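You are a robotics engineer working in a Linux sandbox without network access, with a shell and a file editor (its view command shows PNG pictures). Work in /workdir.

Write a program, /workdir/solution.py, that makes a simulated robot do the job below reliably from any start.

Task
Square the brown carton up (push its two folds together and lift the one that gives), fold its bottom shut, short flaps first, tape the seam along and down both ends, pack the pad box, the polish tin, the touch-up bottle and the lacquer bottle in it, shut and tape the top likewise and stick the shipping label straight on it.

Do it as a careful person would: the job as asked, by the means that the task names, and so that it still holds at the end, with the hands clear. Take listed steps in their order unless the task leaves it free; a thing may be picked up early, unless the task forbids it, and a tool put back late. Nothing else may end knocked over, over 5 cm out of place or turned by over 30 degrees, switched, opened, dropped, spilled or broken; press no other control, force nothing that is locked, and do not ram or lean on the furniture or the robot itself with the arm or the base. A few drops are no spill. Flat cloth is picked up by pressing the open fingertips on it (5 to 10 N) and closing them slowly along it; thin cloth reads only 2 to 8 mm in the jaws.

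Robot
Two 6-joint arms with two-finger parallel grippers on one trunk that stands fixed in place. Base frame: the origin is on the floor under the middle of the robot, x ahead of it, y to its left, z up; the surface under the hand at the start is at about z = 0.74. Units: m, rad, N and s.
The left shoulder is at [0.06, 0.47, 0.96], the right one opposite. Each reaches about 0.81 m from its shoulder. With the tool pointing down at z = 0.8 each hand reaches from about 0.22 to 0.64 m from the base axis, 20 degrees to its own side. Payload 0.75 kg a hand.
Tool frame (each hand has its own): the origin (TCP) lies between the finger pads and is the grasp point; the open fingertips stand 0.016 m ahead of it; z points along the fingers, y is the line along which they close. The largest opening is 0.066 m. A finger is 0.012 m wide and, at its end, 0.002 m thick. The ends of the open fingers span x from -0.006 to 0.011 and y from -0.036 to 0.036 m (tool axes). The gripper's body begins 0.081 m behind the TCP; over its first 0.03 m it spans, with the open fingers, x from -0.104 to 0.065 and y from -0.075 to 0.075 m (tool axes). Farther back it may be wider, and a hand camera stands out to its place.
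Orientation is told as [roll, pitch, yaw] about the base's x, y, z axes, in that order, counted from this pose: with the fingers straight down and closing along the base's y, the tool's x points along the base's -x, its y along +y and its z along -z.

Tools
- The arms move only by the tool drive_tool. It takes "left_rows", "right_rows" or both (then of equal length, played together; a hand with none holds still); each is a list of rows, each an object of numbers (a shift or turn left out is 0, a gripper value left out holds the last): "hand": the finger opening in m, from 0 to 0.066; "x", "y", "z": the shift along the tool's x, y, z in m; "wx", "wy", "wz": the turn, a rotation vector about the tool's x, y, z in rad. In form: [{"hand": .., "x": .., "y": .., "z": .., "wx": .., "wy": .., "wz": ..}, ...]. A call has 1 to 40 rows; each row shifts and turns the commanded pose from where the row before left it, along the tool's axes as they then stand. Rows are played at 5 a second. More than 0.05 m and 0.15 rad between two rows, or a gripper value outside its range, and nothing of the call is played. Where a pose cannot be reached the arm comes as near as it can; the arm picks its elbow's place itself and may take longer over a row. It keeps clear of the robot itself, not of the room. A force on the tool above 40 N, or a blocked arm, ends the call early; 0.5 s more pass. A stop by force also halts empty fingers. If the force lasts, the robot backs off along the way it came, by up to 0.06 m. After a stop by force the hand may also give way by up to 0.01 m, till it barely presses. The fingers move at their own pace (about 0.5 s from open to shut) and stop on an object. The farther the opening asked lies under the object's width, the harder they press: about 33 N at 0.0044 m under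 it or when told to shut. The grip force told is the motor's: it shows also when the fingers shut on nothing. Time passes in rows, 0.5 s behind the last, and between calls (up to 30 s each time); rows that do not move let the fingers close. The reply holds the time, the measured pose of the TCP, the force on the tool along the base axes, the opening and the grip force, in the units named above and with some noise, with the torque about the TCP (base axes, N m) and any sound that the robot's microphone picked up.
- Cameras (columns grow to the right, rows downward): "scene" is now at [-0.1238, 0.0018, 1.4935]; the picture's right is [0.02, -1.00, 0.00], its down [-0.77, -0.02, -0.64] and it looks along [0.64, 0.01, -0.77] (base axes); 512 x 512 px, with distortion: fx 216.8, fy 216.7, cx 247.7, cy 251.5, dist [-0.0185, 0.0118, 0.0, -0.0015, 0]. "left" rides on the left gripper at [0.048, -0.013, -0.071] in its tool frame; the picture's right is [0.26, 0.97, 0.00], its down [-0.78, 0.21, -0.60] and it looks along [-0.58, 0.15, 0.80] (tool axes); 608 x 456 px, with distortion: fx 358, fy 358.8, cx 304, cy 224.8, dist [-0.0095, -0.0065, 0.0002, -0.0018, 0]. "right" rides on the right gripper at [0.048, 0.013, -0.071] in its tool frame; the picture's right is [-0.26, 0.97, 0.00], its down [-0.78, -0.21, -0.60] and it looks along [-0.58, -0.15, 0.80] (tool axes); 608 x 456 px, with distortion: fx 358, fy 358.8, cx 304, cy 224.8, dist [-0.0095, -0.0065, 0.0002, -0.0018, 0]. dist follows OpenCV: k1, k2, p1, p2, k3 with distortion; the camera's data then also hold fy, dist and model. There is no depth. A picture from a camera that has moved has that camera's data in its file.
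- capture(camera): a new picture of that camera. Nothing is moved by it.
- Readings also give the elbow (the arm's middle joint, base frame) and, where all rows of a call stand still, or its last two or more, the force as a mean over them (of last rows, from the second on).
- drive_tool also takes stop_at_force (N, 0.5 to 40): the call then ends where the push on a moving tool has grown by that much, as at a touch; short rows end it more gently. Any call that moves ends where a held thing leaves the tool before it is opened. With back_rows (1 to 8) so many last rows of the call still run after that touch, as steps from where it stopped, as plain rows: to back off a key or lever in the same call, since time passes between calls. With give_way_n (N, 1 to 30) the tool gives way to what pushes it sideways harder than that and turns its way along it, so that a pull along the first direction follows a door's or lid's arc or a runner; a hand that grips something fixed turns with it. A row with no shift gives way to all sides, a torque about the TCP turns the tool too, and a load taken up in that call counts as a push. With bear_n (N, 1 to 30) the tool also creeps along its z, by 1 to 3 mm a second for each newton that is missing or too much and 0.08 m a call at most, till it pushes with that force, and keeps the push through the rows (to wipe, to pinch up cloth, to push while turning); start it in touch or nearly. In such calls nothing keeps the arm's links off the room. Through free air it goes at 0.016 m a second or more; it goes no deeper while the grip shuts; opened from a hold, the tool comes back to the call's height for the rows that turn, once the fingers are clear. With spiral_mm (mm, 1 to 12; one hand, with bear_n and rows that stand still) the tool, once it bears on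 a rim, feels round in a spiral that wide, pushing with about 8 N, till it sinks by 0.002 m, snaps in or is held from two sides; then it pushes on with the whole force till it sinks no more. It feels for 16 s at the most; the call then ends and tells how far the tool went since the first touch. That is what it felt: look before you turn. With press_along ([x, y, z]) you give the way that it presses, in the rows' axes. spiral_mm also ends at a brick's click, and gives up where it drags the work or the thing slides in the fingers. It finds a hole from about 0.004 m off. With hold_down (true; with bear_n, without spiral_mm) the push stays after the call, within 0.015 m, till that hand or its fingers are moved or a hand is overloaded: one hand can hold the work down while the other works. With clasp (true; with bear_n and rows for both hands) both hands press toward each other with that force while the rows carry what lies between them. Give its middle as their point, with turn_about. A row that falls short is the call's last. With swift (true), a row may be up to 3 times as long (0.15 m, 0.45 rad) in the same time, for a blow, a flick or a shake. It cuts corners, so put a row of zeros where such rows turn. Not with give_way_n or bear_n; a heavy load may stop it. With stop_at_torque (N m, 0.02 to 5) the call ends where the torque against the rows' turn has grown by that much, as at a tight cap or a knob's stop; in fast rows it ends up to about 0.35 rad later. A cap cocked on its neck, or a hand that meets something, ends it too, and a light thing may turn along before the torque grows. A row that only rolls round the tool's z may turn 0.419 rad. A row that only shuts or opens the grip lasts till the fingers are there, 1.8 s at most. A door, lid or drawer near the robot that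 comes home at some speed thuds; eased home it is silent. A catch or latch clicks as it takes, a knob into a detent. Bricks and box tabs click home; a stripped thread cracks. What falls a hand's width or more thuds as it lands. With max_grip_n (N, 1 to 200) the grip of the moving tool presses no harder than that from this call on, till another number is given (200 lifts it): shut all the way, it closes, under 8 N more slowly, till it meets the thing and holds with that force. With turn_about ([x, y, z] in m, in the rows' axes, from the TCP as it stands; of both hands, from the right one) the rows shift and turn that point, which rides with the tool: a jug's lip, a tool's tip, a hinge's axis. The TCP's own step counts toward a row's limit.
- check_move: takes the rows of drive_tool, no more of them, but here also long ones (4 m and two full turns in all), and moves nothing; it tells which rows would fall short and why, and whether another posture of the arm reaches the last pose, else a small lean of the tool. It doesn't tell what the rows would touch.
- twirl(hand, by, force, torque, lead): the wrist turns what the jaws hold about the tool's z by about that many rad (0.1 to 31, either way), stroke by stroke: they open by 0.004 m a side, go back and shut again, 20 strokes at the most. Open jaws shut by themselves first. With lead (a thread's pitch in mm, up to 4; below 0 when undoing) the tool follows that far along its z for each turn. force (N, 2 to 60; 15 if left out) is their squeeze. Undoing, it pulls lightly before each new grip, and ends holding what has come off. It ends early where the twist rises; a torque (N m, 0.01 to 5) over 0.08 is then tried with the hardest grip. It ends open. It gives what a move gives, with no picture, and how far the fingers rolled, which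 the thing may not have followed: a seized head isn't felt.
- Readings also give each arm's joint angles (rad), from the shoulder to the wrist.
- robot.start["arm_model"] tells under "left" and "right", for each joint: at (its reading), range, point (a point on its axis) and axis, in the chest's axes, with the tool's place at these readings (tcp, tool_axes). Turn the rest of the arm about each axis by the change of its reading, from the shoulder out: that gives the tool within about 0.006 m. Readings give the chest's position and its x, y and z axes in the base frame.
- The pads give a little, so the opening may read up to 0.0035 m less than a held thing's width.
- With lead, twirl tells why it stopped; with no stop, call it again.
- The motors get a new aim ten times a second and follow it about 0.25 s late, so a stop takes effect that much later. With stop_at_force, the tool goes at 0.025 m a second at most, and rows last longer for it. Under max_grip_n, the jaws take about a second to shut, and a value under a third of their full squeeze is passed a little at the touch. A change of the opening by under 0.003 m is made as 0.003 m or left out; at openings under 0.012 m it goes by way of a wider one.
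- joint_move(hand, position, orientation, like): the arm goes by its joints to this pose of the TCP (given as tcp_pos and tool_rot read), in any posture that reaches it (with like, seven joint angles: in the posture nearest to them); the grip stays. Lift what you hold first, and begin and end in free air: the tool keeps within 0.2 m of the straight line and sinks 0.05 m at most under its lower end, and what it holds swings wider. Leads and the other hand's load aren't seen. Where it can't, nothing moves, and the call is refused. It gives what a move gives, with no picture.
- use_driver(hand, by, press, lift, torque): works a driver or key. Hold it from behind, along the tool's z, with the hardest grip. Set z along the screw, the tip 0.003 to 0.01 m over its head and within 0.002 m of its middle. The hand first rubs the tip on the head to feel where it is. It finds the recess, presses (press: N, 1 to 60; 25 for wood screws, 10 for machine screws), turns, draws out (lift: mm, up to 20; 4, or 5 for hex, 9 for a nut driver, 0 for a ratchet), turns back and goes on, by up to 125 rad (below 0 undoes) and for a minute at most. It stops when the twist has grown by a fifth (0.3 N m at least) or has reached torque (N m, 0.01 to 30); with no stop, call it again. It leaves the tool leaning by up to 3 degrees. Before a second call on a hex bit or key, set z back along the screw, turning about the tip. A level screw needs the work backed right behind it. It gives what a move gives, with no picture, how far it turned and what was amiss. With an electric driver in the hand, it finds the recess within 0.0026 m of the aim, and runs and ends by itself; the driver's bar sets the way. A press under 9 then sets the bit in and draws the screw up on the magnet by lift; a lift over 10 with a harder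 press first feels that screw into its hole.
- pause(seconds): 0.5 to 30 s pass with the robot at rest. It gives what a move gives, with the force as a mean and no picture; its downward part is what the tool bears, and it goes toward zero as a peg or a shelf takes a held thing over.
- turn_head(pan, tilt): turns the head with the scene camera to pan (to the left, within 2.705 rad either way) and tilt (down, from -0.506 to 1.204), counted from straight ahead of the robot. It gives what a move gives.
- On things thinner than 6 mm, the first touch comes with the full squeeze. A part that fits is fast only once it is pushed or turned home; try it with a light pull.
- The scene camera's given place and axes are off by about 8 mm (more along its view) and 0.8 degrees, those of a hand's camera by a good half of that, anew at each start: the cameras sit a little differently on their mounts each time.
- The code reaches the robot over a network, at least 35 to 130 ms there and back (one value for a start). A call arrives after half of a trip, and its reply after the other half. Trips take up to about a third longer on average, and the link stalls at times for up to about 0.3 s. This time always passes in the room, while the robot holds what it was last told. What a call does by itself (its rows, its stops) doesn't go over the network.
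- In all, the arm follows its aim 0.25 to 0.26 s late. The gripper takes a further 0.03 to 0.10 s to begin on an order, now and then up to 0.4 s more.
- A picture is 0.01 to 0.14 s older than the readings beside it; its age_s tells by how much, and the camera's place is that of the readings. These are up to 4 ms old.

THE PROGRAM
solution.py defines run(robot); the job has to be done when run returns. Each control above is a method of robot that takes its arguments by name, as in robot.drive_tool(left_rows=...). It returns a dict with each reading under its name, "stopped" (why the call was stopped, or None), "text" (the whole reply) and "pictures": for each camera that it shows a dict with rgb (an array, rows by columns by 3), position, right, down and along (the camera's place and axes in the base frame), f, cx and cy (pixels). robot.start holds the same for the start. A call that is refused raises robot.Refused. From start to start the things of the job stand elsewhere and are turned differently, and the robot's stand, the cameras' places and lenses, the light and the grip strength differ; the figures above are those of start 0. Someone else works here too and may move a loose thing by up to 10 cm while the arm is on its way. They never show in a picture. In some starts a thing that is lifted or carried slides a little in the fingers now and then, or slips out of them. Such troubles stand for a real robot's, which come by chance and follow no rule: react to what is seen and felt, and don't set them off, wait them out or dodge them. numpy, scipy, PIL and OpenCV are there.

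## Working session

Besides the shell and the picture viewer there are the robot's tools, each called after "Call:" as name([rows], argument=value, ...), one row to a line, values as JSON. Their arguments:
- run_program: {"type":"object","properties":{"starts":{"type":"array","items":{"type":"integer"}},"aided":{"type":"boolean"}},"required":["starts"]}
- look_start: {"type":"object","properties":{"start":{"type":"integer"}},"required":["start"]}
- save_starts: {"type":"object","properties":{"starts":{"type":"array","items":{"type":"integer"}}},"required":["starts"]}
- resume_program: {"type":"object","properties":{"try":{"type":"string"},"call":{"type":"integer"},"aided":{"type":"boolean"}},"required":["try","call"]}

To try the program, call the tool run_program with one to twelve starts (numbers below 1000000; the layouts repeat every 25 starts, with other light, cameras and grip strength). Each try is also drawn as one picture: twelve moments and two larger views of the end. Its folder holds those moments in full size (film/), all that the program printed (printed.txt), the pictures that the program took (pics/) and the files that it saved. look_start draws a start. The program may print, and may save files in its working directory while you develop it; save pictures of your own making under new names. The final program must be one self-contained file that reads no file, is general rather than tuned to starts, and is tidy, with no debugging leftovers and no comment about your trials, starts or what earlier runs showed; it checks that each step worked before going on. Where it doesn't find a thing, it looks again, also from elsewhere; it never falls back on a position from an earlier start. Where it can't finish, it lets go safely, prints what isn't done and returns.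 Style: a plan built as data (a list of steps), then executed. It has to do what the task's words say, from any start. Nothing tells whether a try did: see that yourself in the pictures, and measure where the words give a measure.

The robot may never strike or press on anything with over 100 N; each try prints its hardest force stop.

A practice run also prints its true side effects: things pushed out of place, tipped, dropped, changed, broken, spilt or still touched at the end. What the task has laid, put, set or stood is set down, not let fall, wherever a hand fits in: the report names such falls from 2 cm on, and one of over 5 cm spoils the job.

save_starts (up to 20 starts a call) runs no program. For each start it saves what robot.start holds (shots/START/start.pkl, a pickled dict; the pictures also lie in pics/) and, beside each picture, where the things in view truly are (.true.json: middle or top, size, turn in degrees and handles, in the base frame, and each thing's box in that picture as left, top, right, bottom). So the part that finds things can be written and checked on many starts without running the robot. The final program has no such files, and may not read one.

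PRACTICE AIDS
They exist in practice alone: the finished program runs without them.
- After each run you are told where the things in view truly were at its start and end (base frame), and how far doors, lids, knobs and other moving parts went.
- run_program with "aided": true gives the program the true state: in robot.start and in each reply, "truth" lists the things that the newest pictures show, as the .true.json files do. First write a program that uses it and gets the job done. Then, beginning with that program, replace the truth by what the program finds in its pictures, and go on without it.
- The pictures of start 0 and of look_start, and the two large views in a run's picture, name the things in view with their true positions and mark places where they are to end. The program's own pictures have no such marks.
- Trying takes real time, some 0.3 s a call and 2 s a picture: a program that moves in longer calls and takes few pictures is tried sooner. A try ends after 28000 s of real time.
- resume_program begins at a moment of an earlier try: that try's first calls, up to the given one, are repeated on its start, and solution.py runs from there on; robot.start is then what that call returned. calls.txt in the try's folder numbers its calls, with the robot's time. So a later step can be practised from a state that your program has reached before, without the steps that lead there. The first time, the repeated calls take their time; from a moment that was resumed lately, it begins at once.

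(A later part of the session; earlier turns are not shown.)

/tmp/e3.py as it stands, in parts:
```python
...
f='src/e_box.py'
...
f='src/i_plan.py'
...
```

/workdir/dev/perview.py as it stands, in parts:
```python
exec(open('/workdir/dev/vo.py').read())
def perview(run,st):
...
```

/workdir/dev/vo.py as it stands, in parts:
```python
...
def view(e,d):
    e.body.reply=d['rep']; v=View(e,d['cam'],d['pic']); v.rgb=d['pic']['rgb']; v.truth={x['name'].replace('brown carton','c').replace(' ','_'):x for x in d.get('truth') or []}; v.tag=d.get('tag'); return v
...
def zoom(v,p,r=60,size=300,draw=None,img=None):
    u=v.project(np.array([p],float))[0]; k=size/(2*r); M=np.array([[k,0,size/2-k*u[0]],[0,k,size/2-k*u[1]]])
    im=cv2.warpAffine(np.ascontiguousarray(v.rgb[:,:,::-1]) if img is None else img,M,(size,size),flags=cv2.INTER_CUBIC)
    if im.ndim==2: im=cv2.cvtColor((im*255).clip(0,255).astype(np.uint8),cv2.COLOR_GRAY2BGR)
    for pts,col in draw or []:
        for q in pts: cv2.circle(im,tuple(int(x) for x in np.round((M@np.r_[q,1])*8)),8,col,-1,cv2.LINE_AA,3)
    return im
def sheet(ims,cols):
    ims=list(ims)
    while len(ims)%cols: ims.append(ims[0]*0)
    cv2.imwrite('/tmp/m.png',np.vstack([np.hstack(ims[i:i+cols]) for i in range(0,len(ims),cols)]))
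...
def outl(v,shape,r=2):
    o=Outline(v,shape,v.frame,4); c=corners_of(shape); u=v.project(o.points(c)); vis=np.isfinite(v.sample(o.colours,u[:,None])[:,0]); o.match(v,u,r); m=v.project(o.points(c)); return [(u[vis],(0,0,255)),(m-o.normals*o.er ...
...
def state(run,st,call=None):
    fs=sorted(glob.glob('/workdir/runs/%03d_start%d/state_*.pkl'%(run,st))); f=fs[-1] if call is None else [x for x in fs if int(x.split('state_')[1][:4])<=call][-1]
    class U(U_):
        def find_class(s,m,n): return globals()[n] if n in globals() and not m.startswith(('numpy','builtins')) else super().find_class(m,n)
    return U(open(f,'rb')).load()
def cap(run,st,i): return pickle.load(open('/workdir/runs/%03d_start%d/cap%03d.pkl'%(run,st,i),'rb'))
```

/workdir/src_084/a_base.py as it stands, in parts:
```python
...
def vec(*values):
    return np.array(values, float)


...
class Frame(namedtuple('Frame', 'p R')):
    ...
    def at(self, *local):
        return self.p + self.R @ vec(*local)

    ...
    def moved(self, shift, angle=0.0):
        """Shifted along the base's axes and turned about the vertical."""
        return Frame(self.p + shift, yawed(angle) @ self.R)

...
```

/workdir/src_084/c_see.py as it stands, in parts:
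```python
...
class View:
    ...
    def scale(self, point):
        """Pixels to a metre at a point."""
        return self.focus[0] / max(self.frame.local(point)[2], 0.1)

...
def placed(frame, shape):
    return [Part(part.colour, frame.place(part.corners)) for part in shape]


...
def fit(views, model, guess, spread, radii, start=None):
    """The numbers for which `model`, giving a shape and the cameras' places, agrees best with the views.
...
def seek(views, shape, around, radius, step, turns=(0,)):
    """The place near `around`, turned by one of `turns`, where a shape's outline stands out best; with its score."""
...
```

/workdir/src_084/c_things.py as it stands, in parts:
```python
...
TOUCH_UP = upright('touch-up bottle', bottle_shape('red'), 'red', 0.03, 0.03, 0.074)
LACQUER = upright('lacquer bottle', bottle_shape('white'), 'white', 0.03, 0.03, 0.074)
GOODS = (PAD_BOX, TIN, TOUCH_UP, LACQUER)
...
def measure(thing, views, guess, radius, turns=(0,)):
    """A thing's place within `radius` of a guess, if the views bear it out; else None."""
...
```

```bash
cd /workdir && cat src/d_flat.py src/f_tape.py src/h_label.py
```

```text
# ---------------------------------------------------------------- the flat carton
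# Its frame lies on the table under the middle of its lowest wall, with x along the folds and y toward the left fold.

SQUARING_SITE = Site(level(0.36, -0.04, TABLE, 0), (0.05, 0.24, 0.03, 0.06), 0.06)
CRACKING_HEIGHTS = -0.0012, -0.0025, 0.0003       # of the right fingertip over the fold's hinge, to be tried in turn


def note_lying(job):
    shift = WIDTH * cos(job.opened)
    job.body.things['carton'] = [block(job.carton, (-HEIGHT / 2 - FLAP, HEIGHT / 2 + FLAP),
                                       (-LENGTH / 2 - max(shift, 0) - CARD, LENGTH / 2 - min(shift, 0) + CARD),
                                       (0, WIDTH * sin(job.opened) + 2 * CARD))]


def look_at_lying(job):
    job.opened, = look_at_carton(job, lying_shape, [[job.opened], [2], [14], [30], [50], [70], [90]], [12])
    job.opened = job.opened if job.opened > 6 else 2
    note_lying(job)


def is_near(frame, goal, distance, angle):
    return norm((frame.p - goal.p)[:2]) < distance and abs(wrap(frame.yaw - goal.yaw)) < angle


def drag_pose(start):
    """The open fingertips on top of the flat carton; they turn along with it."""
    def pose(side, x, y, yaw, height, push):
        flat = level(x, y, TABLE, yaw)
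        spot = flat.at(0.02, 0.025, 0.008 + height) if side == 'left' else flat.at(0, -0.17, 0.011 + height)
        toward = INWARD[side] * heading(90 + yaw - 0.7 * max(start.yaw, 0))
        return fingertips_at(spot, leaning(toward, 20), TIP_FRONT, WIDE, -UP * push)
    return pose


def drag_carton(job, distance, angle):
    """Draws the lying carton, pressed flat, to where both hands can work on it."""
    goal = place_at(job, SQUARING_SITE)
    for _ in range(3):
        if is_near(job.carton, goal, distance, angle):
            return
        here, there = (vec(*frame.p[:2], frame.yaw) for frame in (job.carton, goal))
        there[:2] += unit((there - here)[:2]) * 0.008       # the hands lag
        high = 0.04 + WIDTH * sin(job.opened)
        keys = [(*here, high, 0), (*here, 0.01, 0), (*here, 0, 0), (*here, 0, 7),
                (*there, 0, 7), (*there, 0, 0), (*there, 0.01, 0), (*there, high, 0)]
        pose = drag_pose(job.carton)
        approach_carton(job, pose, keys)
        job.body.sweep(SIDES, pose, keys)
        job.carton = goal
        note_lying(job)
        look_at_lying(job)
    require(is_near(job.carton, goal, 2 * distance, 2 * angle), 'the carton does not come along')


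def left_stop(flat, lift, angle, gap, push, down):
    """The left hand's open fingertips on the table, along the left fold; the hand leans away as the wall rises."""
    lean, inward = np.interp(angle, (35, 70, 91), (10, 45, 53)), -flat.R[:, 1]
    point = flat.at(0, LENGTH / 2 + CARD + gap, lift + 0.012 * sin(lean))
    return fingertips_at(point, leaning(inward, lean), TIP_BACK, WIDE, inward * push - UP * down)


def right_hook(flat, lift, angle, outside, tilt, opening, push, down):
    """The right hand's outer fingertip, at `outside` and `lift` from the right fold's hinge."""
    R = flat.R @ turn_about((1, 0, 0), tilt) @ HAND_DOWN
    point = flat.at(0, -LENGTH / 2 - WIDTH * cos(angle) - outside, CARD + WIDTH * sin(angle) + lift)
    return fingertips_at(point + R[:, 1] * opening / 2, R, opening=opening, force=flat.R[:, 1] * push - UP * down)


def cracking_pose(flat, errors, height):
    """The hands either side of the flat carton, the right fingertip at `height` over the hinge.

    The carton is opened by `angle`. The hands stand off by `gap` and `rise`, and push with `share` of their force.
    """
    def pose(side, angle, gap, rise, share):
        push, lift = share * np.interp(angle, (2, 10, 20, 35), (22, 22, 16, 11)), rise + errors[side]
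        if side == 'left':
            return left_stop(flat, lift, angle, gap, push, 2 * min(push, 4))
        return right_hook(flat, lift + height, angle, gap + CARD, 22, 0.05, push, share * min(angle / 8, 1.5))
    return pose


def opening_pose(flat, errors):
    """The right hand's outer finger hooked under the lifted fold; near square, its inner one bears on the top wall."""
    def pose(side, angle, gap, rise, share):
        def by_angle(*values):
            return np.interp(angle, (10, 20, 45, 65, 80, 90, 105, 120, 135), values)

        push, lift = share * by_angle(12, 10, 6, 4.5, 3, 2, 1, 0, 0), rise + errors[side]
        if side == 'left':
            return left_stop(flat, lift, angle, gap, push, 0.7 * push)
        outside, tilt = by_angle(2, 2, 2.4, 2, 2, 3, 5.5, 8.5, 11) / 1000, by_angle(22, 20, 16, 13, 11, 11, 11, 11, 11)
        opening, down = 0.048 + outside, share * by_angle(0, 1, 1.5, 3, 13, 16, 15, 9, 5)
        return right_hook(flat, lift + CARD - opening * sin(11), angle, gap + outside, tilt, opening, push, down)
    return pose


def feel_table(job, pose):
    """Sets both hands' fingertips on the table beside the folds, to learn how high each hand finds it."""
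    def lowered(side, height):
        way = pose(side, 2, 0.015, 0, 0)
        tips = way.p + [(x, y * way.opening / 2, TIP) for x in (TIP_BACK, TIP_FRONT) for y in (-1, 1)] @ way.R.T
        return raised(way, TABLE + height - tips[:, 2].min())

    body = job.body
    body.sweep(SIDES, lowered, [(0.01,), (-0.004,)], step=0.003)
    job.table_errors.update({side: body.miss(side)[2] - 0.004 for side in SIDES})
    body.sweep(SIDES, lowered, [(-0.004,), (0.008,)], step=0.003)


def come_to_folds(job, pose, angle, last):
    body = job.body
    approach_carton(job, pose, [(angle, 0.015, 0.06, 0), (angle, 0, 0, 0), (last, 0, 0, 0)])
    body.sweep(SIDES, pose, [(angle, 0.015, 0.06, 0), (angle, 0.015, 0.012, 0)])
    body.settle(*SIDES)


def push_folds(body, pose, angle):
    for gap in (0.012, 0):
        body.glide({side: pose(side, angle, gap, 0.002 * (side == 'left'), 0) for side in SIDES}, step=0.003)
    body.sweep(SIDES, pose, [(angle, 0, 0, 0), (angle, 0, 0, 0.1), (angle, 0, 0, 1)])


def crack_carton(job, height):
    """Pushes the folds together hard and lifts the right one a little, so that it stays off the table."""
    body, pose = job.body, cracking_pose(job.carton, job.table_errors, height)
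    come_to_folds(job, pose, 2, 32)
    feel_table(job, pose)
    push_folds(body, pose, 2)
    body.sweep(SIDES, pose, [(2, 0, 0, 1), (10, 0, 0, 1)], step=0.003)
    body.sweep(SIDES, pose, [(10, 0, 0, 1), (32, 0, 0, 1)], step=0.006)
    body.wait(5)
    body.sweep(SIDES, pose, [(32, 0, 0, 1), (20, 0, 0, 0.3), (9, 0.001, 0, 0), (9, 0.02, 0.008, 0), (9, 0.02, 0.06, 0)], step=0.007)
    job.opened = 14
    note_lying(job)


def open_carton(job):
    """Lifts the right fold over and holds it beyond square, so that the carton springs back to square."""
    body, errors, angle = job.body, dict(job.table_errors), job.opened
    pose, upright = opening_pose(job.carton, errors), (91, 0, 0, 1)
    come_to_folds(job, pose, angle, 91)
    push_folds(body, pose, angle)
    body.sweep(SIDES, pose, [(angle, 0, 0, 1), upright], step=0.006)
    errors['right'] += np.clip(body.miss('right')[2], -0.004, 0.004)        # so that it bears as hard as it is meant to
    body.sweep(['right'], pose, [upright, upright])
    body.wait(3)
    body.sweep(['left'], pose, [upright, (91, 0, 0, 0), (91, 0.012, 0.02, 0), (91, 0.05, 0.075, 0), (91, 0.12, 0.1, 0)],
               step=0.015)
    body.sweep(['right'], pose, [upright, (135, 0, 0, 1)], step=0.007)
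    body.wait(25)
    body.sweep(['right'], pose, [(135, 0, 0, 1), (105, 0, 0, 0.6), (92, 0, 0.002, 0), (85, 0.008, 0.02, 0), (85, 0.03, 0.06, 0)],
               step=0.007)
    job.opened = 90
    note_lying(job)


def square_carton(job):
    if job.opened < 60:
        drag_carton(job, *((0.028, 9) if job.attempt else (0.014, 5)))
    if job.opened == 2:
        crack_carton(job, CRACKING_HEIGHTS[job.attempt % len(CRACKING_HEIGHTS)])
        look_at_lying(job)
        require(job.opened > 2, 'the fold does not give')
    open_carton(job)


def is_square(job):
    look(job)
    return job.opened > 78


def stand_carton_up(job):
    """Rolls the squared carton onto its top flaps."""
    start = job.carton * level(0, -WIDTH / 2 * cos(job.opened), 0, 90)
    x, y, _ = place_at(job, SQUARING_SITE).p
    end = x + 0.027, y, 0.86, 90, 100
    roll_box(job, (*start.p[:2], 0.84, start.yaw, 10), end, 0.93)
    job.carton, job.stands = level(x + 0.004, y, TABLE + HEIGHT + FLAP + 0.0005, 90), True
    set_box_down(job, end, 0.93)


def is_standing(job):
    look(job)
    return job.stands


# ---------------------------------------------------------------- taping

def gun_grasp(x, y, z, pitch):
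    return Frame(vec(x, y, z), rot_y(-math.radians(pitch)) @ HAND_DOWN @ yawed(180))


GUN_GRASP = gun_grasp(-0.187, 0.0316, -0.003, 10)       # the tool as it takes the lying gun
GUN_HANGING = gun_grasp(-0.193, 0.033, -0.007, 52)      # and once the gun has swung down to its stop
GUN_SWING = vec(0, 1, 0, 1, 0, 1)                       # the turns and shifts that the fingers leave it
GUN_BALLS = np.array([(x, y, z, 0.018) for x, y in ((0, 0), (-0.012, 0.018), (-0.035, 0.03)) for z in (-0.014, 0.014)]
                     + [(-0.105 + 0.027 * cos(a), 0.06 + 0.027 * sin(a), 0, 0.034) for a in range(0, 360, 60)]
                     + [(x, 0.0316, 0, 0.02) for x in np.linspace(-0.17, -0.283, 5)])


def gun_load(grasp):
    balls = np.c_[grasp.local(GUN_BALLS[:, :3]), GUN_BALLS[:, 3]]
    return Load(balls, 0.35, grasp.local((-0.11, 0.04, 0)), grasp.local(ZERO))


def measure_grasp(job, heed=1):
    """Sees how the gun sits in the left hand, and takes over the turns and shifts that it is to `heed`.

    Returns whether the gun was seen.
    """
    body, (_, grasp) = job.body, job.held['left']
    view, tool = job.eyes.snap('left'), body.tool('left')
    result = fit([view], lambda change: (placed(tool * nudged(grasp, change).inverse, GUN.shape), [view.frame]),
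                 np.zeros(6), (0.02, 0.1, 0.02, 0.006, 0.0015, 0.006), (0.02, 0.012, 0.006, 0.003, 0.002))
    if result.support > 0.4:
        grasp = nudged(grasp, result.values * heed)
        job.held['left'], body.arms['left'].load = (GUN, grasp), gun_load(grasp)
    return result.support > 0.4


class Roller:
    """Steers the gun's roller over the carton."""

    def __init__(self, job, key):
        self.job, self.body, self.box = job, job.body, job.carton
        self.key = vec(*key)    # where it was last sent
        self.stray = ZERO       # how far the soft arm lets it stray sideways for each newton of its push
        self.aside = 0.0        # how far beside the seam it is steered

    def pose(self, _, along, height, pitch, push_along, push_up):
        """The roller at `along` and `height` from the middle of the lid, the handle raised by `pitch`."""
        seam = self.box.R[:, 0]
        x, y = -seam * cos(pitch) - UP * sin(pitch), -seam * sin(pitch) + UP * cos(pitch)
        force = seam * push_along + UP * push_up
        gun = Frame(self.box.at(along, self.aside, CARD + height) - self.stray * norm(force), np.c_[x, y, np.cross(x, y)])
        return Way(*(gun * self.job.held['left'][1]), force=force)

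    def roll(self, keys, step=0.005):
        """Goes on through these keys; returns where along the seam it has got to."""
        arm = self.body.arms['left']
        self.body.sweep(['left'], self.pose, [self.key, *keys], step)
        self.key, place, push = vec(*keys[-1]), self.body.tool('left').place(arm.load.point), norm(arm.force)
        off = place - Frame(*arm.way[:2]).place(arm.load.point)
        self.stray = np.clip(off - arm.force * (off @ arm.force) / push ** 2, -0.012, 0.012) / push if push > 3 else ZERO
        along, _, height = self.box.local(place)
        require(height > CARD + self.key[1] - 0.013, 'the roller has slipped off the lid')
        return along

    def press(self, keys):
        """Rolls from key to key.

        Where no tape is heard to come off, it looks whether the gun has swung in the fingers, and goes over that stretch
        again, harder and to either side.
        """
        for last in keys:
            first = self.key
            self.roll([last])
            for aside, gain in ((self.aside, 1.15), (-0.007, 1.15), (0.006, 1.3)):
                if 'rip' not in self.body.sounds:
                    measure_grasp(self.job, GUN_SWING)
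                    self.aside, harder = aside, vec(1, 1, 1, gain, gain)
                    self.roll([last * harder])
                    self.roll([first * harder, last * harder])
            self.key, self.aside = vec(*last), self.aside if 'rip' in self.body.sounds else 0.0
            self.body.sounds.clear()


def hold_pose(box):
    """The right hand's open fingertips on the lid, one on each long flap."""
    def pose(_, along, across, height, push):
        R = leaning(heading(box.yaw + np.interp(height, (0, 0.045), (52, 40))), 40)
        return fingertips_at(box.at(along, across, CARD + height), R, TIP_FRONT, WIDE, -UP * push)
    return pose


TAIL = 0.043
GUN_NEAR = [(-0.138, -0.03, 92, 0, 0), (-0.13, -TAIL, 92, 0, 0)]
GUN_TO_WALL = [(-0.118, -TAIL, 92, 0, 0)]
GUN_UP_WALL = [(-0.115, -TAIL, 92, 5.5, 0), (-0.115, -0.012, 92, 5.5, 1)]
GUN_OFF_WALL = [(-0.115, -0.004, 92, 0, 1)]
GUN_ONTO_LID = [(-0.117, 0.018, 92, 0, 1), (-0.076, 0.018, 92, 1, 0), (-0.076, 0.012, 92, 0, -7), (-0.076, 0.012, 92, 0, -14)]
GUN_TO_EDGE = [(along, 0.012, 92, 0, -14) for along in (-0.081, -0.088, -0.089, -0.091)]
GUN_ALONG = [(along, 0.012, np.interp(along, (-0.069, 0, 0.085), (88, 64, 39)), 0, np.interp(along, (-0.04, 0.085), (-14, -9)))
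             for along in np.linspace(-0.066, 0.085, 7)]
GUN_OFF_LID = [(0.1, 0.012, 35, 1, -6), (0.112, 0.01, 35, 2, 0), (0.121, 0.005, 35, 1, 0), (0.121, -0.011, 35, 0, -1)]
GUN_DOWN_WALL = [(0.115, -0.011, 35, -6.5, -1), (0.115, -TAIL + 0.003, 35, -6.5, -1)]
GUN_CUT = [(0.115, -TAIL, 58, -5, 0), (0.115, -TAIL, 58, 0, 0), (0.135, -TAIL, 58, 0, 0), (0.135, 0.03, 58, 0, 0)]
HOLD_FAR = [(0.065, 0, 0.07, 0), (0.065, 0, 0.04, 0), (0.065, 0, 0, 20)]
HOLD_ASIDE = [HOLD_FAR[-1], (0.065, 0, 0, 0), (0.065, -0.01, 0.02, 0), (-0.03, -0.16, 0.05, 0)]
HOLD_NEAR = [HOLD_ASIDE[-1], (-0.05, 0, 0.04, 0), (-0.05, 0, 0.005, 0), (-0.05, 0, 0, 0), (-0.05, 0, 0, 15)]
HOLD_AWAY = [HOLD_NEAR[-1], (-0.05, 0, 0, 0), (-0.05, 0, 0.03, 0), HOLD_ASIDE[-1]]
GUN_KEYS = GUN_NEAR + GUN_UP_WALL + GUN_ONTO_LID + GUN_ALONG + GUN_OFF_LID + GUN_CUT
HOLD_KEYS = HOLD_FAR + HOLD_ASIDE + HOLD_NEAR + HOLD_AWAY


def take_gun(job):
    """Takes the gun by its handle, gently at first so that it swings down to its stop as it is lifted."""
    body = job.body
    way = Way(*(find(job, GUN) * GUN_GRASP), 0.05)
    body.travel({'left': [raised(way, 0.08), way, raised(way, 0.26)]})
    confirm(job, GUN, 'left')
    body.glide({'left': raised(way, 0.03)})
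    body.settle('left')
    body.glide({'left': way}, step=0.008)
    body.grip('left', 0.0, max_grip_n=12)
    body.wait(1)
    require(0.012 < body.opening('left') < 0.03, 'the fingers missed the tape gun')
    del body.things[GUN.name]
    job.gun_home = job.gun_home or job.places[GUN.name]
    job.held['left'] = GUN, GUN_HANGING
    body.shift('left', UP * 0.16, step=0.008)
    body.wait(1)
    body.grip('left', 0.0, max_grip_n=200)
    body.arms['left'].load, body.arms['left'].opening = gun_load(GUN_HANGING), 0.02
    body.shift('left', UP * 0.08)
    require(measure_grasp(job), 'the tape gun has not come along')


def put_gun_back(job):
    """Lowers the gun onto its place, where it swings back to level between the loosened fingers."""
    body, place = job.body, job.gun_home
    way = Way(*(place * GUN_GRASP))
    body.travel({'left': [raised(way, 0.22), way]}, step=0.025)
    body.glide({'left': raised(way, 0.145)}, step=0.015)
    body.arms['left'].load = EMPTY
    body.grip('left', 0.0, max_grip_n=12)
    body.glide({'left': raised(way, 0.002)}, step=0.008)
    body.grip('left', 0.05, max_grip_n=200)
    del job.held['left']
    job.gun_home = None
    job.note(GUN, place)
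    body.shift('left', UP * 0.08, step=0.015)


def lay_tape(job):
    """One strip: up the near end wall, along the seam and down the far one, while the right hand holds the lid."""
    body, hold, roller = job.body, hold_pose(job.carton), Roller(job, GUN_NEAR[0])
    approach_carton(job, roller.pose, GUN_KEYS, sides=['left'])
    require(measure_grasp(job), 'the tape gun has slipped')
    roller.roll(GUN_NEAR, step=0.008)
    body.settle('left')
    body.approach(['right'], hold, HOLD_KEYS)
    body.sweep(['right'], hold, HOLD_FAR, step=0.005)
    roller.roll(GUN_TO_WALL)
    body.sounds.clear()
    roller.press(GUN_UP_WALL)
    roller.roll(GUN_OFF_WALL)
    roller.roll(GUN_ONTO_LID)
    measure_grasp(job, GUN_SWING)
    for key in GUN_TO_EDGE:
        if roller.roll([key]) < -0.085:
            break
    roller.press(GUN_ALONG[:1])
    body.sweep(['right'], hold, HOLD_ASIDE, step=0.015)
    roller.press(GUN_ALONG[1:])
    body.sweep(['right'], hold, HOLD_NEAR, step=0.012)
    roller.roll(GUN_OFF_LID)
    roller.press(GUN_DOWN_WALL)
    roller.roll(GUN_CUT, step=0.006)
    body.sweep(['right'], hold, HOLD_AWAY, step=0.015)


def tape_seam(job, site):
    slide_box(job, site, 0.012, 5)
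    job.body.rest('right')
    take_gun(job)
    lay_tape(job)
    job.flaps[1::2] = 90
    note_standing(job)
    put_gun_back(job)


def shows_tape(view, box, spot, normal):
    """Whether a spot of the carton has a deeper colour than the card either side of it."""
    points = box.place([vec(*spot) + (0, across, 0) for across in (-0.012, 0.012, -0.045, 0.045)])
    columns, rows = np.clip(view.project(points), 0, np.subtract(view.size, 1)).astype(int).T
    depths = np.where(view.hidden[rows, columns], math.nan, view.saturation[rows, columns])
    return unit(view.frame.p - points[0]) @ normal > 0.2 and depths[:2].sum() > 1.22 * depths[2:].sum()


def is_taped(job):
    look(job)
    box, seam, eyes = job.carton, job.carton.R[:, 0], job.eyes
    if job.flaps[1::2].min() < 70:
        return False
    spots = [((along, 0, CARD), UP) for along in np.linspace(-0.085, 0.085, 5)]
    spots += [((end * (LENGTH / 2 + CARD), 0, -0.025), end * seam) for end in (-1, 1)]
    for slant in (0.6, 0.9, 0.4):
        eyes.go({side: eyes.near_stance(side, box.at(-INWARD[side] * 0.07, 0, 0),
                                        INWARD[side] * (seam * slant + (0, 0.4, 0)) - UP, 0.28) for side in SIDES})
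        views = [eyes.snap(side) for side in SIDES]
        spots = [spot for spot in spots if not any(shows_tape(view, box, *spot) for view in views)]
        if not spots:
            return True
    return False


def return_gun(job):
    """Needed only where the gun has slipped from the hand."""
    if job.gun_home:
        take_gun(job)
        put_gun_back(job)


def is_gun_back(job):
    return job.gun_home is None


# ---------------------------------------------------------------- the label

PINCH = 0.017 - LABEL_LENGTH / 2        # where along the label the fingertips hold it
LABEL_SPOT = level(0, -0.02, CARD, 180)  # its place on the lid: along the seam, and over the tape's edge


def pinch_pose(label, skew):
    """The left fingers over and under the label's near end, pitched down."""
    def pose(_, ahead, height, pitch, opening):
        axes = label.R @ yawed(skew)
        R = axes_from(axes[:, 0] * cos(pitch) - UP * sin(pitch), -axes[:, 1])
        return fingertips_at(label.at(PINCH + ahead, 0, height), R, opening=opening)
    return pose


def peeling_keys(pitch):
    return ([(-0.05, 0.03, pitch, 0.03), (-0.03, 0, pitch, 0.03)], [(-0.03, 0, pitch, 0.03), (0, 0, pitch, 0.03)],
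            [(0, 0, pitch, 0), (-0.002, 0.02, pitch, 0), (0.01, 0.06, pitch, 0), (0, 0.13, pitch, 0)])


def plan_pinch(job, label):
    """The flattest pitch and the least skew with which the left hand gets at the label."""
    for pitch, skew in sorted(itertools.product((25, 32, 39, 46), (0, -12, 12, -24, 24)), key=lambda o: o[0] + abs(o[1])):
        ways = ways_through('left', pinch_pose(label, skew), sum(peeling_keys(pitch), []))
        start, least = best_start('left', ways)
        if least > 0.08 and all(job.body.room('left', q, 0.03, [LABEL.name]).min() > 0.008
                                for q in trace('left', ways, start)[::6]):
            return pitch, skew
    raise Failure('the label is out of reach')


def peel_label(job):
    """Takes the label off its feeder."""
    body, label = job.body, find(job, LABEL)
    pitch, skew = job.pinch = plan_pinch(job, label)
    pose, (near, pinch, peel) = pinch_pose(label, skew), peeling_keys(pitch)
    body.approach(['left'], pose, near, pinch, peel)
    body.sweep(['left'], pose, near)
    body.settle('left')
    body.sweep(['left'], pose, pinch, step=0.005)
    body.grip('left', 0.0)
    body.wait(0.5)
    hold = label.inverse * body.tool('left')
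    job.held['left'] = LABEL, hold
    body.arms['left'].load = Load(np.array([[*hold.local(ZERO), 0.055]]))
    body.sweep(['left'], pose, peel, step=0.004)


def measure_label(job):
    """How the label in the left hand is shifted and turned from where it was meant to be."""
    meant, pinch = job.body.tool('left') * job.held['left'][1].inverse, Frame(vec(PINCH, 0, 0), np.eye(3))

    def model(values):
        drooping = pinch * Frame(ZERO, turn_about((0, 1, 0), values[3])) * pinch.inverse
        return placed(meant * drooping * level(*values[:2], 0, values[2]), label_shape()), [view.frame for view in views]

    for direction in ((0.3, 0.6, -1), (0.6, 0.3, -1), (0, 0.8, -1)):
        views = [job.eyes.peer('right', meant.p, vec(*direction), 0.27), job.eyes.snap('scene')]
        result = fit(views, model, (0, 0, 0, 12), (0.004, 0.004, 8, 10), (0.02, 0.012, 0.006, 0.003, 0.002))
        if result.support > 0.4:
            return level(*result.values[:2], 0, result.values[2])
    forget_held(job, 'left')
    raise Failure('the label has not come along')


def smoothing_pose(spot):
    """The right hand's fingertips on the label where it lies."""
    def pose(_, along, height, push):
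        return fingertips_at(spot.at(along, 0, height), leaning(-spot.R[:, 0], 30), TIP_FRONT, 0.04, -UP * push)
    return pose


def lay_label(job):
    """Lays the label on the lid, far end first; the right hand holds that down while the left lets go, then smooths it."""
    body, spot, pitch, skew = job.body, job.carton * LABEL_SPOT, job.pinch[0] + 10, job.pinch[1]
    near = [(0.018, 0.1, pitch, 0), (0.018, 0.06, pitch, 0)]
    lay = [near[-1], (0.018, 0.048, pitch, 0), (0.009, 0.035, pitch, 0), (0.004, 0.02, pitch, 0), (0.001, 0.008, pitch, 0)]
    leave = [(0.001, 0.008, pitch, 0.008), (-0.03, 0.012, pitch, 0.008), (-0.06, 0.05, pitch, 0.008)]
    hold = [(0.035, 0.05, 0), (0.035, 0.012, 0), (0.035, 0, 0), (0.035, 0, 8)]
    approach_carton(job, pinch_pose(spot, skew), near, lay, leave, sides=['left'])
    pinch, smooth = pinch_pose(spot * measure_label(job).inverse, skew), smoothing_pose(spot)
    body.sweep(['left'], pinch, near)
    body.settle('left')
    body.sweep(['left'], pinch, lay, step=0.004)
    body.arms['left'].load = EMPTY
    body.approach(['right'], smooth, hold)
    body.sweep(['right'], smooth, hold, step=0.005)
    body.grip('left', 0.008)
    del job.held['left']
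    body.sweep(['left'], pinch, leave, step=0.004)
    body.rest('left')
    presses = hold[-1:]
    for before, along in itertools.pairwise(np.linspace(0.035, -0.04, 6)):
        presses += [(before, 0, 0), (before, 0.012, 0), (along, 0.012, 0), (along, 0, 0), (along, 0, 10), (along, 0, 10)]
    body.sweep(['right'], smooth, presses + [(-0.04, 0, 0), (-0.04, 0.05, 0)])


def stick_label(job):
    if 'left' not in job.held:
        slide_box(job, LABEL_SITE, 0.015, 8)
        job.body.rest('right')
        peel_label(job)
    lay_label(job)


def is_labelled(job):
    look(job)
    if 'left' in job.held:
        return False
    spot = job.carton * LABEL_SPOT
    sightings = (measure(LABEL._replace(shape=label_shape()), watch(job, spot.p), spot, 0.03, range(-30, 31, 5)) for _ in range(2))
    return any(found and abs(wrap(found.yaw - spot.yaw)) < 8 for found in sightings)


def put_label_back(job):
    pose, (near, pinch, peel) = pinch_pose(job.places[LABEL.name], job.pinch[1]), peeling_keys(job.pinch[0])
    job.body.approach(['left'], pose, peel[::-1], near[::-1])
    job.body.sweep(['left'], pose, peel[::-1], step=0.004)
    forget_held(job, 'left')
    job.body.sweep(['left'], pose, pinch[::-1] + near[:1])
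```

```bash
cd /workdir && export OMP_NUM_THREADS=1 OPENBLAS_NUM_THREADS=1 && cat > /tmp/v1.py <<'E'
exec(open('dev/vo.py').read())
ims=[]
for st,cs,p in ((10,(55,56,57,58,59,77,78),(.625,-.281,.755)),(15,(41,42,43,44,45,72,73),(.574,-.197,.755))):
    job=state(84,st,140)[0]
    for c in cs:
        v=view(job.eyes,cap(84,st,c)); s=v.scale(vec(*p)); im=zoom(v,p,r=max(s*.07,10),size=220); cv2.putText(im,'%d %s'%(c,v.camera),(3,14),0,.5,(0,255,0)); ims.append(im)
job=state(84,20,140)[0]
for c in (50,51,52,53,54,55,56):
    v=view(job.eyes,cap(84,20,c)); p=job.places['lacquer bottle'].at(0,0,.03); s=v.scale(p); im=zoom(v,p,r=max(s*.06,10),size=220); cv2.putText(im,'%d %s'%(c,v.camera),(3,14),0,.5,(0,255,0)); ims.append(im)
sheet(ims,7)
E
python /tmp/v1.py
```

```text
(no output)
```

View /tmp/m.png

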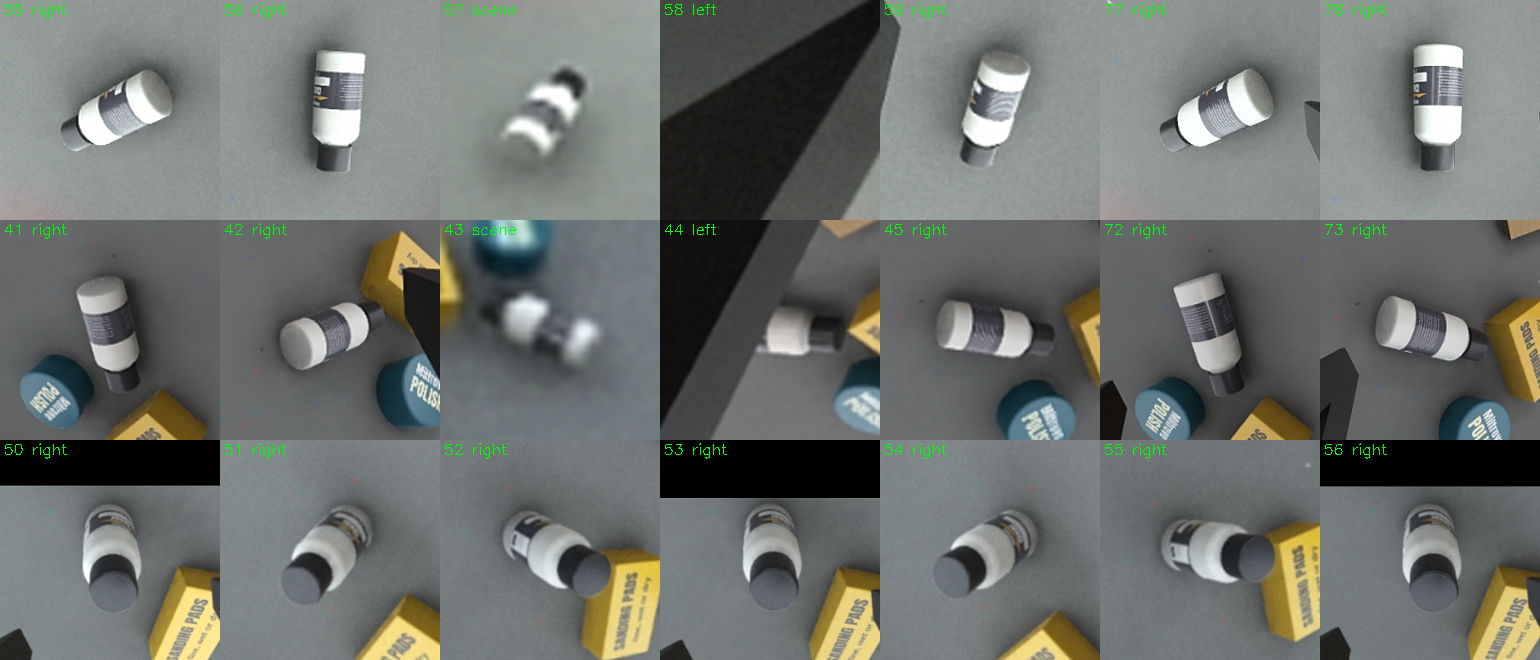

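```bash
cd /workdir && export OMP_NUM_THREADS=1 OPENBLAS_NUM_THREADS=1 && grep -n "meas\|fit " runs/084_start20/log.txt | cut -c1-190 | head -30; cat > /tmp/v1.py <<'E'
exec(open('dev/vo.py').read())
ims=[]
job=state(84,20,400)[0]
for c in (50,51,52,53):
    v=view(job.eyes,cap(84,20,c)); f=job.places['lacquer bottle']; p=f.at(0,0,.03); s=v.scale(p); im=zoom(v,p,r=max(s*.06,10),size=380,draw=outl(v,placed(f,LACQUER.shape))); cv2.putText(im,'%d %s'%(c,v.camera),(3,14),0,.5,(0,255,0)); ims.append(im)
    for rad in (.008,.015,.025): 
        r=measure(LACQUER,[v],f,rad); print(c,rad,r and r.p-f.p)
sheet(ims,4)
E
python /tmp/v1.py
```

```text
3:   fit #83 c25 calibrate sup 0.98 seen 5200 [-0.008 -0.     0.119 -0.     0.     0.001 -0.001  0.001  0.002]
4:   fit #83 c25 calibrate sup 0.98 seen 5258 [-0.003  0.004  0.086  0.003  0.     0.002 -0.004 -0.001  0.007]
5:   fit #83 c25 calibrate sup 0.95 seen 5319 [-0.005  0.011  0.103  0.003 -0.004  0.002 -0.007 -0.001  0.007]
13:   meas #97 c30 inspect<locate label sup 0.94 seen 187 (554 240 815) y0 err (4 9 1) y0.1 tilt 0
14:   meas #103 c32 inspect<locate tape gun sup 0.87 seen 436 (575 335 769) y-2 err (4 7 0) y-1.1 tilt 0
15:   meas #111 c34 inspect<locate touch-up bottle sup 0.74 seen 135 (515 42 740) y0 err (4 9 0) y0.0 tilt 0
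16:   meas #118 c36 inspect<locate pad box sup 0.97 seen 131 (554 -94 740) y7 err (6 10 0) y-0.2 tilt 0
17:   meas #124 c38 inspect<locate lacquer bottle sup 0.68 seen 131 (515 -173 740) y0 err (4 9 0) y0.0 tilt 0
18:   meas #130 c40 inspect<locate polish tin sup 0.98 seen 100 (483 -293 740) y0 err (4 10 0) y0.0 tilt 0
22:   meas #133 c41 confirm<pick_good polish tin sup 0.00 seen 80 None guess off (-54 -45 0) tilt 0
26:   meas #141 c43 inspect<locate polish tin sup 0.09 seen 93 None guess off (-54 -45 0) tilt 0
28:   meas #154 c48 inspect<locate polish tin sup 0.99 seen 100 (542 -238 740) y0 err (5 10 0) y0.0 tilt 0
30:   meas #158 c49 confirm<pick_good polish tin sup 0.96 seen 89 (543 -237 740) y0 err (6 11 0) y0.0 tilt 0
31:   meas #177 c50 confirm<carry polish tin sup 0.95 seen 88 (501 -491 740) y-92 err (4 8 0) y0.0 tilt 0
33:   meas #180 c51 confirm<pick_good lacquer bottle sup 0.31 seen 98 None guess off (4 9 0) tilt 0
37:   meas #189 c53 inspect<locate lacquer bottle sup 0.70 seen 133 (516 -173 740) y0 err (5 9 0) y0.0 tilt 0
39:   meas #192 c54 confirm<pick_good lacquer bottle sup 0.31 seen 93 None guess off (5 9 0) tilt 0
43:   meas #200 c56 inspect<locate lacquer bottle sup 0.70 seen 132 (516 -173 740) y0 err (5 9 0) y0.0 tilt 0
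45:   meas #203 c57 confirm<pick_good lacquer bottle sup 0.31 seen 99 None guess off (5 9 0) tilt 0
49:   meas #211 c59 inspect<locate lacquer bottle sup 0.70 seen 133 (516 -173 740) y0 err (5 9 0) y0.0 tilt 0
51:   meas #214 c60 confirm<pick_good lacquer bottle sup 0.32 seen 98 None guess off (5 9 0) tilt 0
50 0.008 None
50 0.015 None
50 0.025 None
51 0.008 [-0.0005  0.0002  0.    ]
51 0.015 [-0.0005  0.0002  0.    ]
51 0.025 [-0.0007  0.0002  0.    ]
52 0.008 [0.0005 0.0005 0.    ]
52 0.015 [0.0005 0.0005 0.    ]
52 0.025 [0.0005 0.0005 0.    ]
53 0.008 None
53 0.015 None
53 0.025 None
```

View /tmp/m.png

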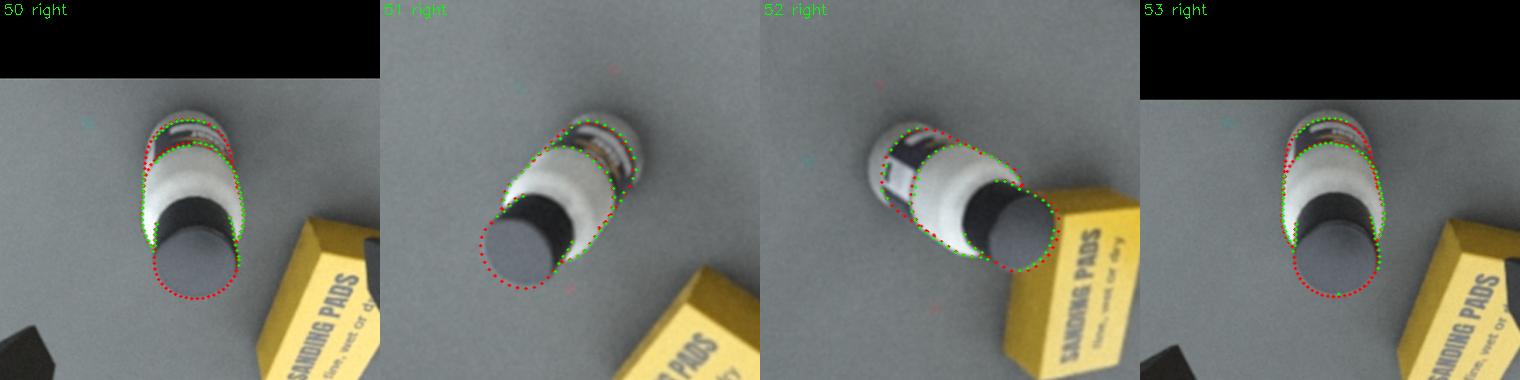

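```bash
cd /workdir && export OMP_NUM_THREADS=1 OPENBLAS_NUM_THREADS=1 && cat > /tmp/v1.py <<'E'
exec(open('dev/vo.py').read())
ims=[]
job=state(84,20,400)[0]
for c in (50,53):
    v=view(job.eyes,cap(84,20,c)); f=job.places['lacquer bottle']; p=f.at(0,0,.03); s=v.scale(p)
    sc,near=seek([v],LACQUER.shape,f,.008,.002); print(sc,near.p-f.p, seek([v],LACQUER.shape,f,.0001,.002)[0])
    for st in (f,near):
        r=fit([v],lambda x:(placed(st.moved(x[:3],x[3]),LACQUER.shape),[v.frame]),np.zeros(4),(.006,.006,.002,.01),(.006,.003,.002)); print(r)
        ims.append(zoom(v,p,r=max(s*.06,10),size=380,draw=outl(v,placed(st.moved(r.values[:3]),LACQUER.shape))))
sheet(ims,4)
E
python /tmp/v1.py
```

```text
0.2926108422217431 [0. 0. 0.] 0.2926107827719156
Fit(values=array([0.0004, 0.0003, 0.0001, 0.    ]), support=np.float64(0.5979381443298969), seen=np.int64(97), doubt=array([0.0004, 0.0002, 0.0013, 0.01  ]))
Fit(values=array([0.0004, 0.0003, 0.0001, 0.    ]), support=np.float64(0.5979381443298969), seen=np.int64(97), doubt=array([0.0004, 0.0002, 0.0013, 0.01  ]))
0.2346747569548778 [0. 0. 0.] 0.23467477651742788
Fit(values=array([-0.    ,  0.0004, -0.0003, -0.    ]), support=np.float64(0.6041666666666666), seen=np.int64(96), doubt=array([0.0004, 0.0002, 0.0012, 0.01  ]))
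Fit(values=array([-0.    ,  0.0004, -0.0003, -0.    ]), support=np.float64(0.6041666666666666), seen=np.int64(96), doubt=array([0.0004, 0.0002, 0.0012, 0.01  ]))
```

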